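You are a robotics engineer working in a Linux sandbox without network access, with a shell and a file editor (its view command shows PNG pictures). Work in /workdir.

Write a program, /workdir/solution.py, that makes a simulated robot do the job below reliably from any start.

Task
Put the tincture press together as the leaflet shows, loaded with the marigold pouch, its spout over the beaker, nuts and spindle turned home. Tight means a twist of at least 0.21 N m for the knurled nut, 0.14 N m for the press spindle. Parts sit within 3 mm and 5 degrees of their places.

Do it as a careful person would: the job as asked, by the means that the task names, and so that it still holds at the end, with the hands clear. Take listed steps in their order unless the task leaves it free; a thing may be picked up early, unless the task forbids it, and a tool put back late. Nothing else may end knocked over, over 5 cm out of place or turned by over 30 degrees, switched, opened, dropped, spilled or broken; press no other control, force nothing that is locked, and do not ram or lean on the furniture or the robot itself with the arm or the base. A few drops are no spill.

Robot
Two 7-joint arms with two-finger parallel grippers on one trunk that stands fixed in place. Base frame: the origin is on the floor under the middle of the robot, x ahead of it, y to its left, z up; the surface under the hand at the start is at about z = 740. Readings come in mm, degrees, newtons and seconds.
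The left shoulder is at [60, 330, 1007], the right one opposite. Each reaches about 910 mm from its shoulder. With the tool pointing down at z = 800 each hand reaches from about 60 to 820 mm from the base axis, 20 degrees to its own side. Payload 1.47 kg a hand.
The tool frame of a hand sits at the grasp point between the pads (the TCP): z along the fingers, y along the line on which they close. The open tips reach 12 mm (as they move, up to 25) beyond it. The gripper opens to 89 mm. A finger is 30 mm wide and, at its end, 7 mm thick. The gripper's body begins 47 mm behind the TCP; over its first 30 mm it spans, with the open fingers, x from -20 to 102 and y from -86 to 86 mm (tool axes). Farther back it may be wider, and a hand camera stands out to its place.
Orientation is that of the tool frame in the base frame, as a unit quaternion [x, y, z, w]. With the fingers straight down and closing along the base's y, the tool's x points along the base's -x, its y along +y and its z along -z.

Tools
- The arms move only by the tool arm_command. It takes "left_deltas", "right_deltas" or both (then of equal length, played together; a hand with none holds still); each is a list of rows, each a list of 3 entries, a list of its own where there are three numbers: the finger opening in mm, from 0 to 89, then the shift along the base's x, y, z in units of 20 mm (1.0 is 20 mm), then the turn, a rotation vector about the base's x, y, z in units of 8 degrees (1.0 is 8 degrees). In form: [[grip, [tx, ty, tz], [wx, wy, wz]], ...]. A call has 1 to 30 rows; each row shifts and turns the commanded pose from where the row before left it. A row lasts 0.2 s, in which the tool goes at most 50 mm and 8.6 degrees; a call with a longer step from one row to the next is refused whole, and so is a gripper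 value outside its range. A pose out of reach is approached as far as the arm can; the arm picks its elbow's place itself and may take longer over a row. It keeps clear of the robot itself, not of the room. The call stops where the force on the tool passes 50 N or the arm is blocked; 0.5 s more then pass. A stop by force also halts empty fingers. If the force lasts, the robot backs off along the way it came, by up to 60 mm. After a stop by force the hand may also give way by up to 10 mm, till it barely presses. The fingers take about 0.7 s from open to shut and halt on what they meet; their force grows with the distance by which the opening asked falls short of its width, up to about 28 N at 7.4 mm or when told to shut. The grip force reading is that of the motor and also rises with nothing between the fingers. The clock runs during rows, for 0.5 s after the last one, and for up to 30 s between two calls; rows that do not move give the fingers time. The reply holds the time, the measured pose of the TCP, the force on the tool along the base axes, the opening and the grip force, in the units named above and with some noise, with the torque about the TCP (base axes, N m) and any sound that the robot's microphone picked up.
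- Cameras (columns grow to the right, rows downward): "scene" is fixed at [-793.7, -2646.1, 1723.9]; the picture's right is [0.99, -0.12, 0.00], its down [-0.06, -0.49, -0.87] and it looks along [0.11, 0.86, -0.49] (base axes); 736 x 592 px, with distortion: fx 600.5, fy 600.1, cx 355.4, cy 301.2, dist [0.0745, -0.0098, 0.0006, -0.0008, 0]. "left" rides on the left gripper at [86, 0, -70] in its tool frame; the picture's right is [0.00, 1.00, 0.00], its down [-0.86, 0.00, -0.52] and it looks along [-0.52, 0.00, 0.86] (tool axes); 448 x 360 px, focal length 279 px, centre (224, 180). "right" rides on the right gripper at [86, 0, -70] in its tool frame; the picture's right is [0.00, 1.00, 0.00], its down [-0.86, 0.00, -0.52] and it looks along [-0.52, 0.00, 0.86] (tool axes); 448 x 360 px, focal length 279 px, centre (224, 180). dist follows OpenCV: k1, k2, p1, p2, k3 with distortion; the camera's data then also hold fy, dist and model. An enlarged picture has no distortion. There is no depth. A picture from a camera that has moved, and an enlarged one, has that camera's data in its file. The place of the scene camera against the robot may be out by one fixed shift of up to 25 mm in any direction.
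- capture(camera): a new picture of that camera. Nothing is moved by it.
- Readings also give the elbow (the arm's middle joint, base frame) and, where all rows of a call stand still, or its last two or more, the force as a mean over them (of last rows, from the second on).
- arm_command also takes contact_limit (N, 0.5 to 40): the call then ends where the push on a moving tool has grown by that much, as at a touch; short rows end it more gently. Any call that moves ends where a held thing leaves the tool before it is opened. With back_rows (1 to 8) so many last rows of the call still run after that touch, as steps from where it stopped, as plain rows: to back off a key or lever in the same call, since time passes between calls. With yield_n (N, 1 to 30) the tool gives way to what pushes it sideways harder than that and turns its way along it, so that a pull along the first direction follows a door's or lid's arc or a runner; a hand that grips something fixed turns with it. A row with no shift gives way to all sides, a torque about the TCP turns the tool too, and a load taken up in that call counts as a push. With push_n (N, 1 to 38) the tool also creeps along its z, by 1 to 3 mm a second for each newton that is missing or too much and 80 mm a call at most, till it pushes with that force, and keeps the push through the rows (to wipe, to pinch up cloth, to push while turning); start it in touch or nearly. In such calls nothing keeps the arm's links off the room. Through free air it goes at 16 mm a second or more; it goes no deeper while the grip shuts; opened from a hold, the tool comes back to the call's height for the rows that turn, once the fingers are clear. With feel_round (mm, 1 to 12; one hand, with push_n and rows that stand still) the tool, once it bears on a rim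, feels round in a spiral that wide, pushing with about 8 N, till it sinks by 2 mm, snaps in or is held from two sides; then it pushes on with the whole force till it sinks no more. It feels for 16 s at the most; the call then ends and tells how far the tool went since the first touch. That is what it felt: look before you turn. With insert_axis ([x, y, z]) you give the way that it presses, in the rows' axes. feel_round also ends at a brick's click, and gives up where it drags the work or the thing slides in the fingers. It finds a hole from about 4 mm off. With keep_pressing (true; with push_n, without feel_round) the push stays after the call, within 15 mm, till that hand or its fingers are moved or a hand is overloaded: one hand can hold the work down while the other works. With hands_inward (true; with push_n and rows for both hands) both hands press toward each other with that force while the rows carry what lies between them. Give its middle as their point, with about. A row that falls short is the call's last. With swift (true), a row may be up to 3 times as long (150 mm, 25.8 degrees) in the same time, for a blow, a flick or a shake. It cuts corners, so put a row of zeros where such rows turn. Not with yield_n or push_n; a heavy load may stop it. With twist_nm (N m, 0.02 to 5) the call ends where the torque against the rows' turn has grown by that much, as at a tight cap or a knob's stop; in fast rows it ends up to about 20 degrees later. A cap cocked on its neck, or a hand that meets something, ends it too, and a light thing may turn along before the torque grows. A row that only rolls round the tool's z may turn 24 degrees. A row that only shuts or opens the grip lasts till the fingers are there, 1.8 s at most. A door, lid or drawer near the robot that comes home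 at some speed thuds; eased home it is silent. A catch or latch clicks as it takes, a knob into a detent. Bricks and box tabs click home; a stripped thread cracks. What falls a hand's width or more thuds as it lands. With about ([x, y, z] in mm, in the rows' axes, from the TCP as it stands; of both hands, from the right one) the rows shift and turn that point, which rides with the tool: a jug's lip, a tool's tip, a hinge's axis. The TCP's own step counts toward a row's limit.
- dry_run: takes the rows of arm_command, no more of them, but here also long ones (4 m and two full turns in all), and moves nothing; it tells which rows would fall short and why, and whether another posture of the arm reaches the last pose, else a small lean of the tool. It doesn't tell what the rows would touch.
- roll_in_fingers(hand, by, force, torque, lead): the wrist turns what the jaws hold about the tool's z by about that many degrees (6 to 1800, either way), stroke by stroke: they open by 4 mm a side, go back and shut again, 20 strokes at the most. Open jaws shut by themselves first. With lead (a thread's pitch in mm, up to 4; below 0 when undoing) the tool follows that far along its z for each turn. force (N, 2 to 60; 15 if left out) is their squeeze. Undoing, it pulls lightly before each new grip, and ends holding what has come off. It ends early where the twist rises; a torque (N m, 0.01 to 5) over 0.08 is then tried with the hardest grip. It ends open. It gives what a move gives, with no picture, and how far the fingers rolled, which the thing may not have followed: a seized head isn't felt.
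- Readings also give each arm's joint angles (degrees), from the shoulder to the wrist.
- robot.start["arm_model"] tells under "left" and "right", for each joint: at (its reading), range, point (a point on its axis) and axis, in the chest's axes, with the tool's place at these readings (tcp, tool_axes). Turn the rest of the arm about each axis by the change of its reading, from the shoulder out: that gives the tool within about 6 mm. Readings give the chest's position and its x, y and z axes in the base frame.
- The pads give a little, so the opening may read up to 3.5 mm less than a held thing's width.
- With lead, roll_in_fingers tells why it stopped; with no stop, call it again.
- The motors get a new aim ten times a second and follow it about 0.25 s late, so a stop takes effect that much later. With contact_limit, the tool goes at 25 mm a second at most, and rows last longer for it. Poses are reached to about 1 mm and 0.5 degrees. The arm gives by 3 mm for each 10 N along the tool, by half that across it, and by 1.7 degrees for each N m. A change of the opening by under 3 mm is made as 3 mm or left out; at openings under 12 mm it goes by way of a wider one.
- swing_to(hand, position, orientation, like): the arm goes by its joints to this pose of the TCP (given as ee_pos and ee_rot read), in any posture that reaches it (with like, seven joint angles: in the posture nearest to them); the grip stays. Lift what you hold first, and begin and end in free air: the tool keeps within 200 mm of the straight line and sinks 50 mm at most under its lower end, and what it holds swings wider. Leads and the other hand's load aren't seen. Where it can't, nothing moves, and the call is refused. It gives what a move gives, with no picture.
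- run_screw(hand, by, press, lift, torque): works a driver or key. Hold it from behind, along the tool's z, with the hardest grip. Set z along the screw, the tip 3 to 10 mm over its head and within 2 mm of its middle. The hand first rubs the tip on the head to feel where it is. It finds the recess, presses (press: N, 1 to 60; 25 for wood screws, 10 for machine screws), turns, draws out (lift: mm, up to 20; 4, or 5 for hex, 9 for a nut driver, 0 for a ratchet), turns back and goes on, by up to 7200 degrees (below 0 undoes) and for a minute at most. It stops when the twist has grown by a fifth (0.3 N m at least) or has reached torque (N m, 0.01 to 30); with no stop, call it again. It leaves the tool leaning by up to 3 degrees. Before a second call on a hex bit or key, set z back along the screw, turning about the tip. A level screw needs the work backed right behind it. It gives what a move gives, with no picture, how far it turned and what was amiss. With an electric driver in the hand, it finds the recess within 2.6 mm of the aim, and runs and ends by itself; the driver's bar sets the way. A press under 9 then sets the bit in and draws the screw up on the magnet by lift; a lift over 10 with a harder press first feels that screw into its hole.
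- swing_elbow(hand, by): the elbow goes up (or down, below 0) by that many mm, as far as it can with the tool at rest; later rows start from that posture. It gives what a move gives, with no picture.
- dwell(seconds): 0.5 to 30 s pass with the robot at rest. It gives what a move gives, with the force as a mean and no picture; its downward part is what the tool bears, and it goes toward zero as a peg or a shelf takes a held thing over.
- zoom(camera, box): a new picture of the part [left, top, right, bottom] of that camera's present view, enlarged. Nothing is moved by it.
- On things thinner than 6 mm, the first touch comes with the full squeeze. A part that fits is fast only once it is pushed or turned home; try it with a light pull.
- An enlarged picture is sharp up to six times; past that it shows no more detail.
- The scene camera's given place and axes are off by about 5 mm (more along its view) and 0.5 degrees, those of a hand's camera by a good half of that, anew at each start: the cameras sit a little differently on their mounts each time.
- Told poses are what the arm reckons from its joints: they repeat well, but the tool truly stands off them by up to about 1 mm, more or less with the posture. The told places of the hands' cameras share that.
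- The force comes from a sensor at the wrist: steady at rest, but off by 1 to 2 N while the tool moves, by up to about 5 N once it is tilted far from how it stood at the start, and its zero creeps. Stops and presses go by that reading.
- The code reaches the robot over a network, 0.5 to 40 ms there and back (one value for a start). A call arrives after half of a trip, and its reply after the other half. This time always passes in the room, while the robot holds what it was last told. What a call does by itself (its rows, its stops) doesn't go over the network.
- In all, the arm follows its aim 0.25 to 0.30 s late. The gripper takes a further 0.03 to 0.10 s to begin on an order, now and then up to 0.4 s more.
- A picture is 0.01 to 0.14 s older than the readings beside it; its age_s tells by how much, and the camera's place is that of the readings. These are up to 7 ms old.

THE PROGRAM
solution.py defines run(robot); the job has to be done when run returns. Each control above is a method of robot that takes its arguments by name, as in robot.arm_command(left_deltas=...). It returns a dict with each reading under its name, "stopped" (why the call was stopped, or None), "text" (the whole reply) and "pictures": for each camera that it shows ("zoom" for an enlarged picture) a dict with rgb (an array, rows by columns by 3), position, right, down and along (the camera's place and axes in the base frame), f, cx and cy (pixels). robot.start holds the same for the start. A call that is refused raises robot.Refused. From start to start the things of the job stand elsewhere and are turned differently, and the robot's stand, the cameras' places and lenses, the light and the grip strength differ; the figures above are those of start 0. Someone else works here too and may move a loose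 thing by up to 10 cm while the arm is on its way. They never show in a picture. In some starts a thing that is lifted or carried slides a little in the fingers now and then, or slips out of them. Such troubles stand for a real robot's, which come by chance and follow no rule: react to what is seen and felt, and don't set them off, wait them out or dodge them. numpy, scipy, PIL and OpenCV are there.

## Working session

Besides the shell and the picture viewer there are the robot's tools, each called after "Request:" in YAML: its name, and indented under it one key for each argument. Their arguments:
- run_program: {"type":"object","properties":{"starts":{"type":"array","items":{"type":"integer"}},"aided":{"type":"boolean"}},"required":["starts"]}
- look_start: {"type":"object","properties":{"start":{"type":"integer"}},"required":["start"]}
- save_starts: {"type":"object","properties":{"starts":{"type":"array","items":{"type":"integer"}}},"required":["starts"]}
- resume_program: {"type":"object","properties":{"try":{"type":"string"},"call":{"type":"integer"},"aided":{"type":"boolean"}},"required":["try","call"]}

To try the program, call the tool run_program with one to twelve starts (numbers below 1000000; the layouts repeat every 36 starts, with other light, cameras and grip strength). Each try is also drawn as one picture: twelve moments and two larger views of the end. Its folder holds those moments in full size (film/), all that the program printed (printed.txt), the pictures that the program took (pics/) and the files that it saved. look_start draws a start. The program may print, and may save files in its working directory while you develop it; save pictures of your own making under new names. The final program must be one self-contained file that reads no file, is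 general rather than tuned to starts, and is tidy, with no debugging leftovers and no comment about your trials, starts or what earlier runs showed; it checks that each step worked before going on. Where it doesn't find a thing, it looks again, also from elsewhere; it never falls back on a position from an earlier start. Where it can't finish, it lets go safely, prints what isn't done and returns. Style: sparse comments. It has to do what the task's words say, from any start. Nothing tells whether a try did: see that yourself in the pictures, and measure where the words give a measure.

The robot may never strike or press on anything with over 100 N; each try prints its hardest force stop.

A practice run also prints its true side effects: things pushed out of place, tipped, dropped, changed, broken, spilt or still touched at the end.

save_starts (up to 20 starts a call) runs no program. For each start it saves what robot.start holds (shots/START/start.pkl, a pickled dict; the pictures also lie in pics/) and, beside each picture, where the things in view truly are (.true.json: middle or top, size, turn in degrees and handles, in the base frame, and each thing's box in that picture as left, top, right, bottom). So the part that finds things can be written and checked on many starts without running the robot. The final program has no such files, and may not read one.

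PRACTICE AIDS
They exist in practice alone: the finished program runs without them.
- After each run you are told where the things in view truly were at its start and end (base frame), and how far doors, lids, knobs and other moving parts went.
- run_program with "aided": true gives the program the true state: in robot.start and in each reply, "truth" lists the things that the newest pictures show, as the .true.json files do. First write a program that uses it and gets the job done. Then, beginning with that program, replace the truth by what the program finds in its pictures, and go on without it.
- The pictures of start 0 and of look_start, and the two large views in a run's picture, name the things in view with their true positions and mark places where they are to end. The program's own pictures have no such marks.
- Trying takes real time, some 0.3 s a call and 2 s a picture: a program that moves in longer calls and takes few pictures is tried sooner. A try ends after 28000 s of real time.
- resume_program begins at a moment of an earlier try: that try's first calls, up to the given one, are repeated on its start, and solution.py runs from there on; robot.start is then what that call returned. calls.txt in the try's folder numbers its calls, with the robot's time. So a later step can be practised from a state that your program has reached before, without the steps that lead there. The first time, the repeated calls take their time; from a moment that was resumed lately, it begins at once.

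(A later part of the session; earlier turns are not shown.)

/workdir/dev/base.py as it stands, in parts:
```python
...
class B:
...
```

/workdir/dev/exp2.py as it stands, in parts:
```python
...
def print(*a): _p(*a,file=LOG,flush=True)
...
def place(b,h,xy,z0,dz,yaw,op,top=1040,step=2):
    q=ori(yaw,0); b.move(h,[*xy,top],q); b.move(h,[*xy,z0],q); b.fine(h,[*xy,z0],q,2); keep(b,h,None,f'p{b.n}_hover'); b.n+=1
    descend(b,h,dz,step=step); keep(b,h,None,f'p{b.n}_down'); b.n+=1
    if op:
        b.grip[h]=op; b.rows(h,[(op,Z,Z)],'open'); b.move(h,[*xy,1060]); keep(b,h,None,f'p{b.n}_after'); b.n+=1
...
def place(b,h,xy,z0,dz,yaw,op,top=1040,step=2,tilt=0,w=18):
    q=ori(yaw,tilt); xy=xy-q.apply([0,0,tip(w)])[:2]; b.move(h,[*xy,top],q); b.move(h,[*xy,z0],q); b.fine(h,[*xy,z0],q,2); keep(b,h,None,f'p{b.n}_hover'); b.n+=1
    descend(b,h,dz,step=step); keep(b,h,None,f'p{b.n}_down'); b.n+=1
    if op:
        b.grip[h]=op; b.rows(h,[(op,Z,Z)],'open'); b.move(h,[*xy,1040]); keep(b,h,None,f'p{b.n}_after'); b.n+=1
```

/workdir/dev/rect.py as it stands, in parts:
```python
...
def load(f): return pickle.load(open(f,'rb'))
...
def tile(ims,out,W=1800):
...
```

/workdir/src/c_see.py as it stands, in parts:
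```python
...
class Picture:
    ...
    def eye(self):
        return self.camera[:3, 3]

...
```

View /tmp/m.png

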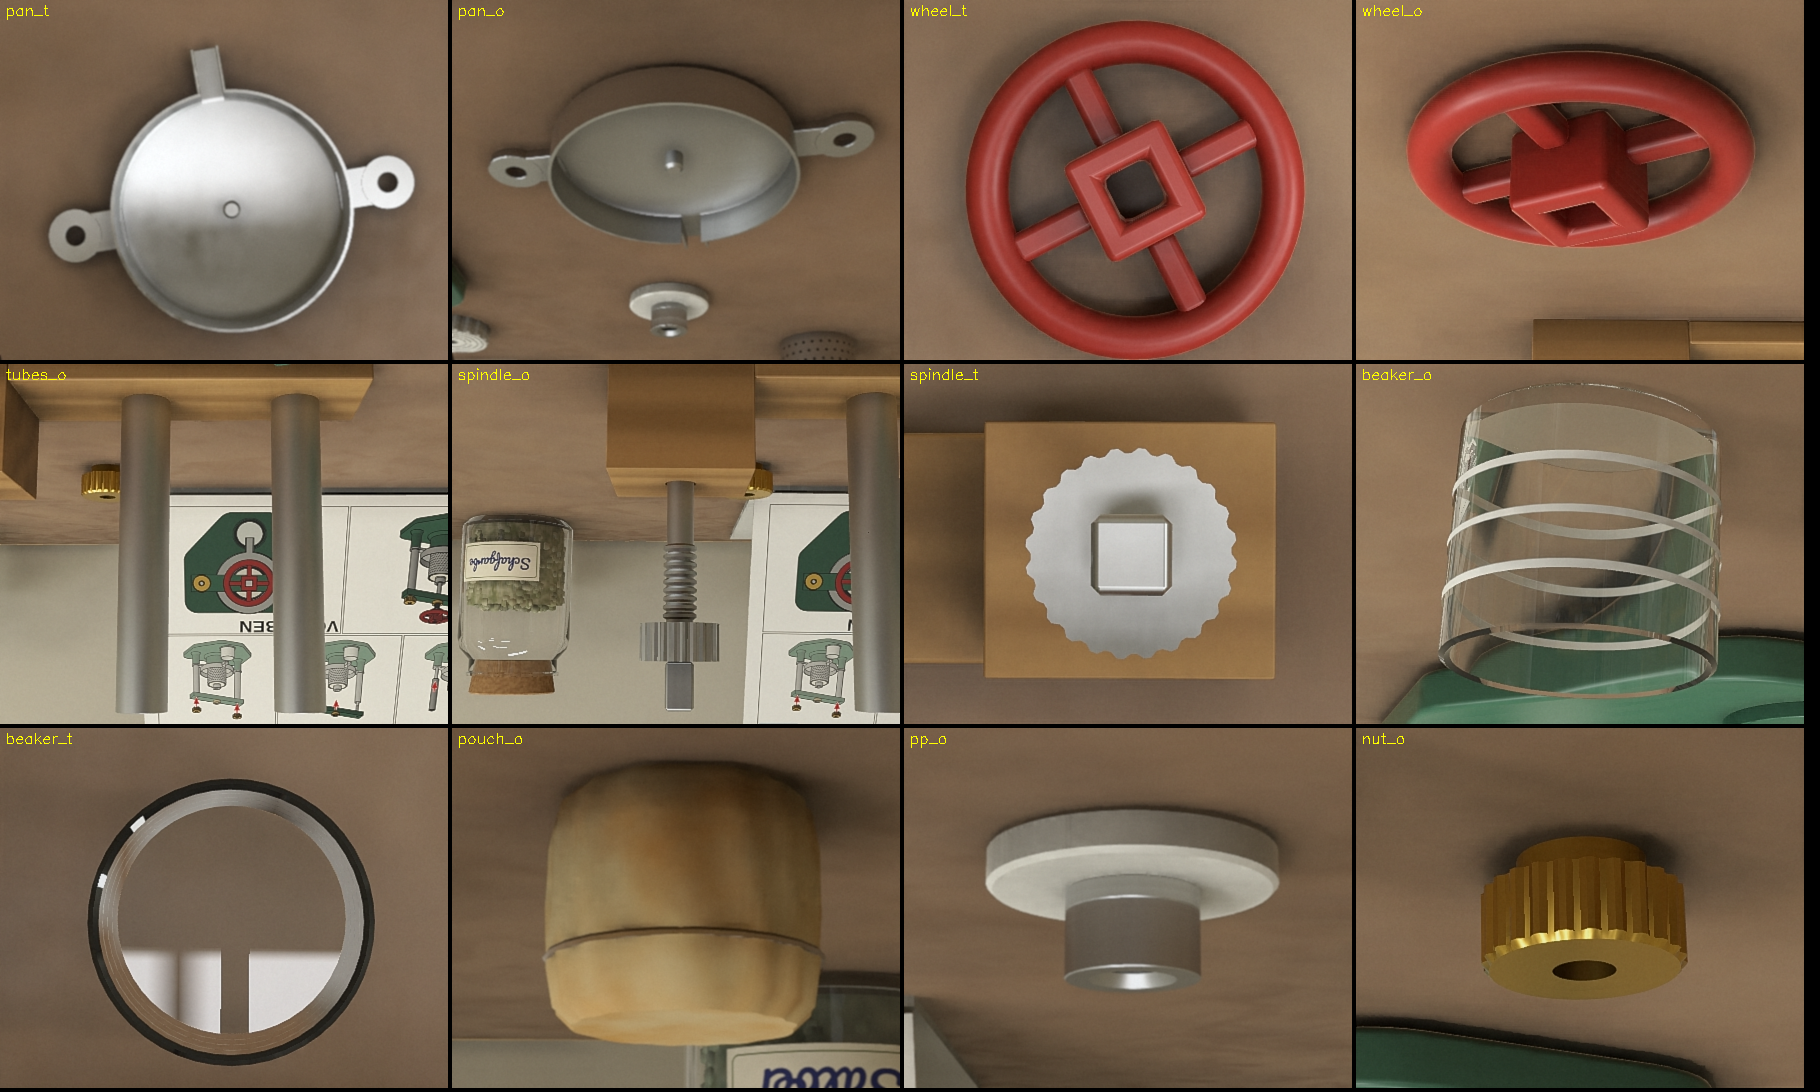

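```bash
cd /workdir && df -h . | tail -1 && du -sh runs && ls runs/021_start0/pics | head -5 && ls runs/021_start0/pics | wc -l && cat runs/021_start0/pics/$(ls runs/021_start0/pics | grep json | sed -n 6p) && head -12 runs/021_start0/calls.txt | cut -c1-200 && python - <<'E'
import pickle,numpy as np
for s in (0,7,24):
    d=pickle.load(open(f'/workdir/shots/{s}/start.pkl','rb'))
    print(d['chest position'],d['arm_model']['left']['point'][:3],d['arm_model']['left']['range'],d['left_ee_pos'],d['right_ee_pos'])
print(d.keys())
import json
P=np.array([[pickle.load(open(f'/workdir/shots/{s}/start.pkl','rb'))[h+'_ee_pos'] for h in('left','right')] for s in range(36)])
print(P.min(0),P.max(0))
E
grep -A6 -n "nut\|down" runs/019_start4/log.txt | head -30 | cut -c1-200
```

```text
/dev/vda        252G  2.0G   80G   3% /
423M	runs
000_left.json
000_left.png
000_right.json
000_right.png
000_scene.json
94
{"position": [429.8, 290.3, 1234.6], "right": [-0.003, -1.0, -0.0004], "down": [-1.0, 0.003, 0.0047], "along": [-0.0047, 0.0004, -1.0], "f": 837.2, "cx": -224.0, "cy": 540.0, "age_s": 0.035}1 1.0 s arm_command
2 5.0 s swing_to
3 6.1 s arm_command
4 9.4 s swing_to
5 9.4 s zoom
6 9.4 s zoom
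7 9.5 s zoom
8 9.5 s zoom
9 9.5 s zoom
10 9.5 s zoom
11 9.5 s zoom
12 9.6 s zoom
[-0.1, -0.0, 1007.1] [[60.0, 330.0, 0.0], [60.0, 330.0, 0.0], [16.9, 357.8, 288.5]] [[-175.0, 175.0], [-116.0, 118.0], [-175.0, 175.0], [-3.0, 181.0], [-175.0, 175.0], [-95.0, 178.0], [-175.0, 175.0]] [387.8, 54.8, 1062.9] [425.9, -321.7, 1015.0]
[-0.0, -0.0, 1007.0] [[60.0, 330.0, 0.0], [60.0, 330.0, 0.0], [28.9, 350.7, 290.6]] [[-175.0, 175.0], [-116.0, 118.0], [-175.0, 175.0], [-3.0, 181.0], [-175.0, 175.0], [-95.0, 178.0], [-175.0, 175.0]] [389.7, 39.7, 1100.8] [422.0, -326.8, 1027.3]
[-0.2, -0.0, 1006.9] [[60.0, 330.0, 0.0], [60.0, 330.0, 0.0], [13.9, 360.2, 287.8]] [[-175.0, 175.0], [-116.0, 118.0], [-175.0, 175.0], [-3.0, 181.0], [-175.0, 175.0], [-95.0, 178.0], [-175.0, 175.0]] [386.7, 61.1, 1051.8] [407.9, -320.4, 1039.2]
dict_keys(['stopped', 'text', 'clock', 'left_ee_pos', 'left_ee_rot', 'left_contact_force', 'left_wrist_torque', 'left_finger_gap', 'left_grasp_force', 'left_joint angles', 'left_elbow', 'right_ee_pos', 'right_ee_rot', 'right_contact_force', 'right_wrist_torque', 'right_finger_gap', 'right_grasp_force', 'right_joint angles', 'right_elbow', 'chest position', 'chest axes', 'pictures', 'arm_model'])
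[[ 359.1   -3.1  996.1]
 [ 347.8 -667.9 1005.1]] [[ 529.2  247.9 1100.8]
 [ 575.4 -128.2 1101.1]]
2:truth nut [([305.0, 92.0, 748.0], -68.0, 0, [740.0, 756.0]), ([508.0, -2.0, 939.0], -111.0, 0, [931.0, 947.0])]
3-fine 450.4 [301.1, 86.2, 771.2] [59.9, -14.88, 0.05] F [-0.1, 0.1, -0.1] T [-0.02, -0.01, -0.01] g 52.8 0.0 []
4-fine 451.2 [302.5, 87.1, 771.2] [59.9, -14.88, 0.05] F [-0.4, -0.3, 0.1] T [0.03, -0.07, -0.01] g 52.8 0.1 []
5-close 452.3 [302.5, 87.1, 771.2] [59.9, -14.88, 0.05] F [-0.2, -0.2, 0.4] T [0.02, -0.02, 0.0] g 27.7 27.3 []
6-still 453.5 [302.5, 87.1, 771.2] [59.9, -14.88, 0.05] F [0.1, -0.1, 0.1] T [0.01, 0.02, 0.01] g 27.7 28.2 []
7-lifted 456.6 [301.6, 85.8, 1039.4] [60.0, -15.13, 0.02] F [0.1, -0.3, -0.7] T [0.04, 0.0, 0.0] g 27.7 27.9 []
8:truth nut [([304.0, 91.0, 1016.0], -68.0, 0, [1008.0, 1024.0]), ([508.0, -2.0, 939.0], -111.0, 0, [931.0, 947.0])]
9-fine 460.5 [508.5, 135.7, 985.7] [89.99, -15.03, 0.08] F [0.0, -0.1, -0.5] T [0.0, 0.0, 0.0] g 27.7 27.9 []
10-fine 461.3 [508.0, 134.7, 985.3] [90.16, -15.03, 0.06] F [0.0, -0.3, -1.0] T [0.05, 0.01, 0.0] g 27.7 28.0 []
11:down 465.1 [508.4, 135.8, 969.8] [90.16, -15.03, 0.06] F [0.3, -0.1, -0.1] T [0.09, 0.01, 0.01] g 27.4 27.8 ["stopped in row 16 (right hand): the force on the tool changed by as much as was asked; 
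12-still 466.3 [508.4, 135.8, 969.8] [90.16, -15.03, 0.06] F [0.2, -0.4, -0.1] T [0.08, 0.0, 0.01] g 27.4 28.3 []
13:truth nut [([508.0, 142.0, 946.0], -42.0, 0, [938.0, 954.0]), ([508.0, -2.0, 939.0], -111.0, 0, [931.0, 947.0])]
14-turn 469.3 [502.1, 142.0, 969.6] [-0.1, -14.95, -0.1] F [3.3, 1.8, -2.1] T [0.0, -0.03, 0.05] g 27.4 28.0 []
15:truth nut [([508.0, 142.0, 946.0], -133.0, 0, [938.0, 954.0]), ([508.0, -2.0, 939.0], -111.0, 0, [931.0, 947.0])]
16-open 470.8 [502.0, 142.0, 969.6] [-0.22, -15.06, -0.09] F [0.0, -0.2, 0.1] T [0.01, -0.01, 0.0] g 37.6 0.1 []
17-close 474.7 [508.4, 135.4, 970.0] [89.97, -14.87, 0.25] F [2.1, -0.2, -0.2] T [0.04, -0.07, -0.02] g 27.4 28.8 []
18-turn 477.7 [501.6, 141.8, 969.9] [-0.02, -15.06, 0.12] F [3.1, 0.7, 0.1] T [-0.02, -0.01, 0.04] g 27.4 27.7 []
19-open 478.7 [500.7, 142.0, 969.8] [-0.02, -15.06, 0.12] F [0.1, -0.1, -0.2] T [0.01, -0.01, 0.01] g 37.6 0.0 []
20-close 482.6 [508.2, 135.8, 969.0] [90.24, -14.7, 0.05] F [1.8, -0.1, -0.2] T [0.03, -0.01, 0.0] g 27.4 28.2 []
21-turn 485.6 [502.4, 141.9, 968.8] [0.0, -14.82, 0.0] F [0.9, -2.6, 0.1] T [0.02, -0.01, 0.0] g 27.4 28.1 []
--
25:truth nut [([508.0, 142.0, 945.0], -45.0, 0, [937.0, 953.0]), ([508.0, -2.0, 939.0], -111.0, 0, [931.0, 947.0])]
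26-open 495.7 [501.0, 140.7, 967.6] [0.0, -15.06, 0.0] F [-0.1, 0.2, -0.3] T [-0.03, -0.03, -0.01] g 38.4 0.1 []
27-close 499.7 [508.2, 136.4, 969.0] [90.2, -14.71, -0.27] F [0.2, -0.3, 0.0] T [0.0, 0.01, 0.01] g 27.0 27.8 []
28-turn 502.6 [503.0, 141.9, 968.9] [-0.2, -15.06, -0.2] F [1.3, -2.1, -0.2] T [0.04, 0.01, 0.0] g 27.0 28.3 []
29-open 503.6 [502.5, 143.0, 969.1] [0.27, -14.95, -0.27] F [-0.2, 0.1, -0.6] T [-0.03, -0.05, 0.0] g 38.4 0.1 []
30-close 507.7 [508.5, 135.8, 967.8] [89.95, -14.87, 0.42] F [0.5, 0.0, -0.1] T [0.01, -0.04, 0.0] g 27.0 28.0 []
31-turn 510.7 [502.2, 141.6, 967.6] [-0.4, -14.93, 0.4] F [-1.3, 1.9, -0.2] T [-0.06, -0.03, 0.01] g 27.0 27.7 []
--
35:truth nut [([508.0, 142.0, 944.0], 45.0, 0, [936.0, 952.0]), ([508.0, -2.0, 939.0], -111.0, 0, [931.0, 947.0])]
```

```bash
cd /workdir && tail -12 runs/019_start4/log.txt | cut -c1-230; echo; tail -14 runs/018_start4/log.txt | cut -c1-230; echo; grep -n "turn" runs/020_start4/log.txt | tail -8 | cut -c1-200
cat > src/a_head.py <<'E'
"""Assembles the tincture press.  Lengths are in mm, angles in degrees, poses are 4 x 4 matrices."""
import functools
import itertools
from dataclasses import dataclass

import cv2
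import numpy as np
from scipy import ndimage
from scipy.spatial.transform import Rotation

TABLE = 740.0
UP = np.array([0.0, 0.0, 1.0])


class Trouble(Exception):
    """A step did not work."""


# ---------------------------------------------------------------- poses

def pose(position=(0, 0, 0), turn=(0, 0, 0)):
    """A pose from a position and a rotation vector, or a stack of poses from stacks of them."""
    position, turn = np.broadcast_arrays(np.asarray(position, float), np.asarray(turn, float))
    T = np.tile(np.eye(4), (*position.shape[:-1], 1, 1))
    T[..., :3, :3] = Rotation.from_rotvec(np.radians(turn).reshape(-1, 3)).as_matrix().reshape(T[..., :3, :3].shape)
    T[..., :3, 3] = position
    return T


def spin(angle):
    return pose(turn=np.multiply.outer(angle, UP))


def tool_pose(position, yaw, tilt=0.0, roll=0.0):
    """Fingers down, the camera's side toward yaw; tilt swings the finger tips toward that side."""
    T = spin(yaw) @ pose(turn=np.multiply.outer(tilt, (0, -1, 0)))
    return pose(position) @ T @ pose(turn=np.multiply.outer(np.add(roll, 180), (1, 0, 0)))


def tool_angles(T):
    yaw, pitch, roll = Rotation.from_matrix(T[:3, :3]).as_euler("ZYX", degrees=True)
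    return np.array([yaw, -pitch, wrap(roll - 180)])


def inverse(T):
    return np.linalg.inv(T)


def apply(T, points):
    return np.asarray(points, float) @ np.swapaxes(T[..., :3, :3], -1, -2) + (T[:, None] if T.ndim > 2 else T)[..., :3, 3]


def raised(T, height):
    return pose(height * UP) @ T


def turned(T, turn, about):
    return pose(about, turn) @ pose(-np.asarray(about)) @ T


def turn_between(A, B):
    return Rotation.from_matrix(B[:3, :3] @ A[:3, :3].T).as_rotvec(degrees=True)


def bearing(v):
    return np.degrees(np.arctan2(v[..., 1], v[..., 0]))


def yaw_of(T):
    return bearing(T[..., :3, 0])


def lean_of(T):
    return float(np.degrees(np.arccos(np.clip(T[2, 2], -1, 1))))


def wrap(angle, period=360.0):
    return (angle + period / 2) % period - period / 2


def heading(angle):
    a = np.radians(angle)
    return np.stack([np.cos(a), np.sin(a), 0 * a], -1)


def length(v):
    return np.linalg.norm(v, axis=-1)


def unit(v):
    return v / np.maximum(length(v), 1e-9)[..., None]


def grid(*axes):
    return np.stack(np.meshgrid(*axes, indexing="ij"), -1).reshape(-1, len(axes)).astype(float)


def span(reach, step):
    return np.arange(-reach, reach + step / 2, step)


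E
cat > src/b_shape.py <<'E'
# ---------------------------------------------------------------- shapes

class Shape:
    """A part in its own frame (origin at the middle of its foot): solids, and the edges that a picture shows."""

    def __init__(self, glass=False):
        self.drums, self.boxes, self.walls, self.sides, self.curves = [], [], [], [], []
        self.glass = glass

    def drum(self, radius, z0, z1, bore=0.0, at=(0, 0)):
        self.drums.append((*at, bore, radius, z0, z1))
        return self

    def box(self, x0, x1, y0, y1, z0, z1):
        self.boxes.append(np.sort([[x0, y0, z0], [x1, y1, z1]], 0).astype(float))
        return self

    def ring(self, radius, z, at=(0, 0), arc=(0, 360)):
        count = int(np.clip(radius * 3, 24, 72) * (arc[1] - arc[0]) / 360)
        out = heading(arc[0] + (np.arange(count) + 0.5) / count * (arc[1] - arc[0]))
        self.curves.append((radius * out + [*at, z], np.cross(UP, out)))
        return self

    def line(self, a, b, spacing=3.0):
        a, b = np.array([a, b], float)
        count = max(3, int(length(b - a) / spacing))
        self.curves.append((a + (np.arange(count)[:, None] + 0.5) / count * (b - a), np.tile(unit(b - a), (count, 1))))
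        return self

    def square(self, half, z):
        for out in heading(np.arange(4) * 90):
            middle, along = half * out + z * UP, 0.75 * half * np.cross(UP, out)
            self.line(middle - along, middle + along, half / 6)
        return self

    def side(self, a, b, z0, z1):
        """An upright face that runs from a to b with the solid on its left; its outline counts as an edge."""
        self.sides.append((*Shape().line((*a, 0), (*b, 0), 5).curves[0], z0, z1))
        return self

    def wall(self, radius, z0, z1, at=(0, 0)):
        self.walls.append((*at, radius, z0, z1))
        return self

    def edges(self, eye):
        """Points and tangents of the edges, with the outlines as seen from eye."""
        curves = list(self.curves)
        for points, tangents, z0, z1 in self.sides:
            facing = np.cross(tangents[0], UP) @ (eye - points[0]) > 0
            curves.append((points + (z0 if facing else z1) * UP, tangents))
        for x, y, radius, z0, z1 in self.walls:
            away = eye[:2] - (x, y)
            if length(away) > 1.6 * radius:
                zs = np.linspace(z0, z1, int(np.clip((z1 - z0) / 2, 5, 20)))
                for out in heading(bearing(away) + np.degrees(np.arccos(radius / length(away))) * np.array([-1, 1])):
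                    curves.append(((x, y, 0) + radius * out + zs[:, None] * UP, np.tile(UP, (len(zs), 1))))
        return np.vstack([c[0] for c in curves]), np.vstack([c[1] for c in curves])

    def hides(self, points, eye, grow):
        """Which of the points its solids, grown by so much, hide from eye."""
        hidden = np.zeros(len(points), bool)
        if self.glass:
            return hidden
        ray = eye - points
        ray = np.where(np.abs(ray) < 1e-9, 1e-9, ray)
        for low, high in self.boxes:
            a, b = (low - grow - points) / ray, (high + grow - points) / ray
            enter, leave = np.minimum(a, b).max(1), np.maximum(a, b).min(1)
            hidden |= (enter < leave) & (leave > 0) & (enter < 1)
        for x, y, bore, radius, z0, z1 in self.drums:
            a, b = (z0 - grow - points[:, 2]) / ray[:, 2], (z1 + grow - points[:, 2]) / ray[:, 2]
            enter, leave = np.maximum(np.minimum(a, b), 0), np.minimum(np.maximum(a, b), 1)
            start, way = points[:, :2] - (x, y), ray[:, :2]
            nearest = np.clip(-(start * way).sum(1) / (way * way).sum(1), enter, np.maximum(enter, leave))
            near, r0, r1 = (length(start + t[:, None] * way) for t in (nearest, enter, leave))
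            hidden |= (enter < leave) & (near < radius + grow) & (np.maximum(r0, r1) > (bore - grow if bore else -1))
        return hidden

    def prisms(self, T):
        """The solids at pose T as rows of x, y, yaw, half sizes, radius, bore and top."""
        rows = [(x, y, z1, 0, 0, radius, bore) for x, y, bore, radius, _, z1 in self.drums]
        rows += [(*(low + high)[:2] / 2, high[2], *(high - low)[:2] / 2, 0, 0) for low, high in self.boxes]
        rows = np.array(rows, float)
        tops = apply(T, rows[:, :3])
        return np.column_stack([tops[:, :2], np.full(len(rows), yaw_of(T)), rows[:, 3:], tops[:, 2]])

    def underside(self):
        points = [(x, y, z0) + radius * heading(np.arange(0, 360, min(60, 600 / radius)))
                  for x, y, _, radius, z0, _ in self.drums]
        points += [grid(*(np.linspace(a, b, 2 + int((b - a) / 12)) for a, b in zip(low[:2], high[:2])), low[2:])
                   for low, high in self.boxes]
        return np.vstack(points)


def finger_reach(gap):
    """How far the finger tips stand beyond the TCP."""
    return np.sqrt(55 ** 2 - (np.clip(gap, 0, 89) / 2 - 8.985) ** 2) - 30.04


def finger_shape(gap):
    shape, y, z = Shape(), gap / 2, finger_reach(gap)
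    lines = [((-12, 0.12, -1.4), (11, 0.12, -1.4), 1.4), ((-14.5, 0.12, -5), (-14.5, 0.12, -34), 1.4),
             ((16.13, 7.04, -4), (16.13, 7.04, -9 if gap > 70 else -12 if gap > 30 else -26), 0.6),
             ((16.13, 2.8, -2.66), (16.13, 6.2, -2.66), 0.35)]
    if gap < 60:
        lines.append(((7.83, 14.07, -12), (7.83, 14.07, -30), 1.5))
    if gap < 30:
        lines.append(((7.83, 9.5, -11.47), (7.83, 12.3, -11.47), 0.35))
    for s in (-1, 1):
        for a, b, spacing in lines:
            shape.line(np.add(a, (0, y, z)) * (1, s, 1), np.add(b, (0, y, z)) * (1, s, 1), spacing)
        shape.box(-15, 16, s * y, s * (y + 7), z - 45, z - 1)
        shape.box(-8, 8, s * (y + 7), s * (y + 14), z - 45, z - 11)
        shape.box(-14, 14, s * (y + 2), s * (y + 50), -75, z - 35)
    return shape


def gripper_balls(gap):
    """The gripper and its camera as rows of x, y, z and radius in the tool frame."""
    y, z = gap / 2, finger_reach(gap)
    half = [grid((-16, -8, 0, 8, 16), (y, y + 7), z - np.array([0, 12, 24, 36]), [0]),
            grid((-8, 0, 8), [y + 14], z - np.array([9, 19, 29]), [0]),
            np.linspace((0, y + 9, z - 44, 14), (0, 42 + 0.38 * gap, -41 - 0.3 * gap, 14), 4),
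            np.linspace((0, 42 + 0.38 * gap, -41 - 0.3 * gap, 14), (0, 40, -100, 14), 4)[1:],
            [(4, 30, -70, 25), (4, 10, -70, 25), (0, 16, -110, 38), (0, 16, -135, 38)]]
    half = np.vstack(half)
    middle = [[(-45, 0, -92, 20), (-45, 0, -110, 20), (93, 0, -80, 23), (72, 0, -95, 14), (52, 0, -110, 14)],
              grid([0], [0], np.arange(-160, -281, -30), [43])]
    return np.vstack([half, half * (1, -1, 1, 1), *middle])


E
cat > src/c_parts.py <<'E'
# ---------------------------------------------------------------- the parts

RODS = ((0, 72), (0, -72))
ROD_TOP = 211.4


@dataclass(eq=False)
class Kind:
    name: str
    shape: Shape
    radius: float       # of the room that it takes on the table
    rings: list         # radius and height of the circles that it is spotted by
    probe: tuple        # radius and height of the circle where its colour is read
    tint: tuple         # log of red to green and of blue to green against the table's, and their scatter
    period: float = 0   # the turn after which it looks the same; 0 if it is round
    width: float = 0    # between the fingers
    low: float = 0      # of the finger tips above its foot
    lift: float = 30    # till it is free of where it stood


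def base_shape():
    shape = Shape().drum(33, 0, 58).drum(40, 0, 16).box(-45, 50, -97, 97, 0, 13).box(-112, 0, -42, 42, 0, 13)
    shape.ring(33, 58).ring(40, 14).ring(22, 16, (-80.3, 0)).ring(24.8, 16, (-80.3, 0))
    shape.side((50, -76), (50, 76), 0, 13).side((-112, 24), (-112, -24), 0, 13)
    shape.side((28, 97), (-34, 97), 0, 13).side((-34, -97), (28, -97), 0, 13)
    shape.side((-49, 92), (-104, 43), 0, 13).side((-104, -43), (-49, -92), 0, 13)
    for at in RODS:
        shape.drum(10.9, 0, 58, at=at).ring(10.9, 58, at)
    return shape


def pan_shape():
    shape = Shape().drum(52.5, 0, 4).drum(52.5, 0, 20, 51).drum(4, 0, 12).box(-73, -52, -6.5, 6.5, 0, 12)
    shape.ring(52.5, 20, arc=(-170, 170)).ring(51, 20, arc=(-170, 170)).ring(52.5, 0, arc=(-170, 170)).ring(3.5, 12)
    for s, at in zip((1, -1), RODS):
        shape.drum(12, 0, 5, 4.5, at).box(-8, 8, s * 52, s * 66, 0, 5)
        shape.ring(12, 5, at, (s * 90 - 125, s * 90 + 125)).ring(4.5, 5, at)
        shape.line((-55, s * 6.5, 12), (-72, s * 6.5, 12), 1.5)
    return shape


def bar_shape():
    shape = Shape().box(-14, 14, -88, 88, 0, 16).drum(12, 16, 24, 6.4).ring(12, 24).ring(8, 24)
    for s, at in zip((1, -1), RODS):
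        shape.ring(4.5, 16, at).side((s * 14, -s * 84), (s * 14, s * 84), 0, 16).side((s * 11, s * 88), (-s * 11, s * 88), 0, 16)
    return shape


def wheel_shape():
    shape = Shape().drum(38, 2, 8, 30).drum(35, 0, 10, 33).box(-12, 12, -12, 12, 0, 20)
    shape.ring(39, 5).ring(29, 5).square(12, 20).square(7.3, 20)
    for out in heading(np.arange(4) * 90):
        for across in (-4, 4):
            shape.line(*(r * out + across * np.cross(UP, out) + 5 * UP for r in (14, 27)))
    return shape


def round_shape(radius, height, rings, bore=0.0, wall=None, glass=False):
    shape = Shape(glass).drum(radius, 0, height, bore)
    for ring in rings:
        shape.ring(*ring)
    return shape.wall(radius, *wall) if wall else shape


GREY = (-0.15, 0.15, 0.2)
GOLD = (-0.03, -0.7, 0.2)
BASE = Kind("press base", base_shape(), 100, [(33, 58), (40, 14)], (22, 58), (-0.7, 0.1, 0.2), 360)
ROD = Kind("rod", Shape().drum(3.84, 58, ROD_TOP - 1).ring(3, ROD_TOP).wall(3.84, 120, 185), 4, [], (), ())
BEAKER = Kind("beaker", round_shape(21, 38, [(21, 38), (19.3, 38), (21, 0)], wall=(2, 36), glass=True), 21,
              [(20.2, 38)], (10, 10), (-0.05, 0.05, 0.25), width=41, low=21)
PAN = Kind("juice pan", pan_shape(), 60, [(52, 20)], (30, 4), GREY, 360, width=4.9, low=6)
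DRAIN = Kind("drain plate", round_shape(26, 12, [(25, 12), (4.4, 12)] + [(r, 12) for r in (9.7, 11, 13.7, 15, 17.7, 19, 21.7, 23)]),
             26, [(25, 12), (18.3, 12), (10.3, 12), (4.4, 12)], (24, 12), GREY, width=52, low=2.5)
BASKET = Kind("press basket", round_shape(29, 62, [(29, 62), (26.7, 62), (29, 0)], 26.7, (4, 58)), 29,
              [(28, 62)], (28, 62), GREY, width=57.5, low=42)
POUCH = Kind("marigold pouch", Shape().drum(23.5, 6, 36).drum(20, 0, 42).ring(24.3, 28).ring(20.5, 42).wall(24.3, 12, 30), 25,
             [(23.5, 32)], (12, 42), (-0.05, -0.25, 0.12), width=46.5, low=28)
PLATE = Kind("pressing plate", round_shape(26, 8, [(26, 8), (26, 0), (12, 24), (8, 24), (12, 8)]).drum(12, 8, 24, 5.5).wall(12, 9, 23),
             26, [(26, 8), (12, 24), (8, 24)], (20, 8), GREY, width=23.7, low=10)
TUBE = Kind("spacer tube", round_shape(9, 112, [(9, 112), (6, 112), (9, 0)], 4.7, (6, 108)), 9,
            [(9, 112), (5.5, 112)], (7.5, 112), GREY, width=17.6, low=88, lift=55)
BAR = Kind("crossbar", bar_shape(), 20, [(12, 24), (7.5, 24)], (10, 24), GOLD, 180, width=28, low=2.5)
NUT = Kind("knurled nut", Shape().drum(13.5, 5, 15).drum(13, 5, 16, 4.3).drum(9, 0, 5).ring(13, 16).ring(4.3, 16).ring(14, 5).wall(14, 6, 14),
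           14, [(13.5, 16), (4.3, 16)], (9, 16), GOLD, width=27.7, low=3.5)
SPINDLE = Kind("press spindle", Shape().drum(5, 0, 57).drum(6, 57, 85).drum(13.5, 85, 99).box(-5, 5, -5, 5, 99, 116)
               .ring(13.7, 99).ring(13.7, 85).square(5, 115).wall(14, 86, 98).wall(5, 5, 55),
               14, [(13.7, 99)], (10.5, 99), GREY, 90, width=27.7, low=86, lift=45)
WHEEL = Kind("handwheel", wheel_shape(), 39, [(39, 5), (29, 5)], (34, 9), (0.9, 0.15, 0.3), 90, width=23.9, low=11.5)
STOCK = (BASE, PAN, BAR, WHEEL, SPINDLE, TUBE, TUBE, BASKET, DRAIN, PLATE, POUCH, NUT, NUT, BEAKER)


class Part:
    def __init__(self, kind, place, seated=False):
        self.kind, self.shape, self.place, self.seated = kind, kind.shape, place, seated

    @property
    def at(self):
        return self.place[:3, 3]


E
git rm -q --cached src/c_see.py 2>/dev/null; mv src/c_see.py src/d_see.py
```

```text
fine 665.7 [531.7, -230.2, 852.1] [-0.05, -14.95, 0.35] F [-0.3, 0.0, -0.2] T [0.0, -0.05, 0.01] g 53.6 0.3 []
close 666.9 [531.7, -229.9, 852.0] [-0.38, -14.95, 0.28] F [-0.2, 0.3, -0.3] T [-0.04, -0.05, 0.0] g 28.1 27.5 []
still 668.0 [531.7, -230.0, 852.0] [-0.38, -14.95, 0.28] F [-0.3, 0.4, 0.0] T [-0.03, -0.04, 0.0] g 28.1 27.6 []
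lifted 671.0 [531.6, -229.8, 1070.1] [0.25, -14.95, -0.15] F [-0.5, 0.1, -1.3] T [-0.01, -0.07, 0.0] g 28.1 27.9 []
truth spindle [([538.0, -230.0, 1020.0], -89.0, 1, [961.0, 1078.0])]
fine 676.1 [506.9, 63.9, 1060.8] [80.31, -15.04, -0.36] F [0.2, -0.2, -0.9] T [0.0, 0.02, 0.02] g 28.1 28.2 []
fine 676.9 [507.0, 63.5, 1059.5] [79.58, -14.99, 0.23] F [0.0, 0.0, -0.8] T [-0.04, 0.01, 0.01] g 28.1 28.1 []
down 683.5 [507.5, 63.7, 999.5] [79.58, -14.99, 0.23] F [-0.5, 0.0, -1.2] T [-0.02, -0.07, -0.01] g 28.1 27.3 []
down 685.4 [507.4, 63.5, 989.0] [79.67, -15.09, 0.14] F [-0.3, -0.4, -0.3] T [0.05, -0.01, 0.0] g 28.1 27.7 ["stopped in row 7 (right hand): the force on the tool changed by as much as was asked; the commanded pose now lies on the
still 686.6 [507.4, 63.5, 989.0] [79.67, -15.09, 0.14] F [-0.3, -0.3, -0.3] T [0.04, -0.02, 0.01] g 28.1 28.1 []
truth spindle [([508.0, 70.0, 939.0], -10.0, 0, [881.0, 997.0])]
486.256676197052

right_ee_pos: [507.5, -2.5, 962.0]
right_ee_rot: [0.986, 0.168, -0.006, -0.001]
right_contact_force: [-0.2, 0.1, -0.4]
right_mean force: [0.1, 0.5, -0.31]
right_wrist_torque: [-0.02, -0.02, 0.0]
right_finger_gap: 41.4
right_grasp_force: 0.1
right_joint angles: [24.2, 17.4, 13.7, 96.0, -4.0, 67.7, 19.5]
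right_elbow: [178.9, -263.1, 1271.1]
chest position: [0.3, 0.1, 1007.0]
chest axes: [[1.0, 0.0, 0.0], [0.0, 1.0, 0.0], [0.0, 0.0, 1.0]]
fingers rolled: 35.0
strokes: 2
stopped: the twist at the wrist rose to the torque asked for

21:turn 751.7 [502.0, 75.1, 981.6] [-39.25, -14.76, 0.02] F [-2.0, 5.8, -0.1] T [-0.1, 0.0, 0.06] g 28.1 28.0 [] RT592.8
25:turn 761.9 [501.5, 75.9, 981.7] [-39.86, -15.05, -0.04] F [-3.0, 6.5, 0.0] T [0.18, 0.07, 0.06] g 28.1 28.0 [] RT612.9
28:turn 772.6 [501.1, 75.9, 979.8] [-39.46, -14.53, -0.04] F [-6.9, 7.8, 0.4] T [0.14, -0.02, 0.05] g 28.1 27.8 [] RT638.3
31:turn 782.9 [502.0, 75.6, 979.9] [-40.11, -14.86, 0.17] F [-7.3, 8.8, 0.5] T [0.07, 0.05, 0.04] g 27.4 28.2 [] RT664.4
35:turn 793.7 [500.8, 76.6, 978.5] [-39.6, -14.94, -0.12] F [-9.0, 10.3, 0.0] T [0.16, 0.1, 0.06] g 27.4 28.1 [] RT694.7
38:turn 804.4 [501.3, 76.7, 978.2] [-40.22, -15.09, -0.1] F [-10.8, 11.4, 0.2] T [0.15, 0.15, 0.04] g 27.4 27.8 [] RT725.3
41:turn 815.5 [501.5, 77.7, 978.8] [-39.67, -14.75, 0.44] F [-6.3, 17.6, -0.3] T [0.34, 0.12, 0.18] g 27.4 27.5 [] RT756.9
45:turn 825.6 [501.6, 70.2, 977.4] [7.62, -16.03, 0.2] F [3.0, 8.3, -3.5] T [-0.13, 0.01, 0.14] g 27.0 27.7 ['stopped in row 12 (right hand): the torque grew by the amount asked; the commanded pose is
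```

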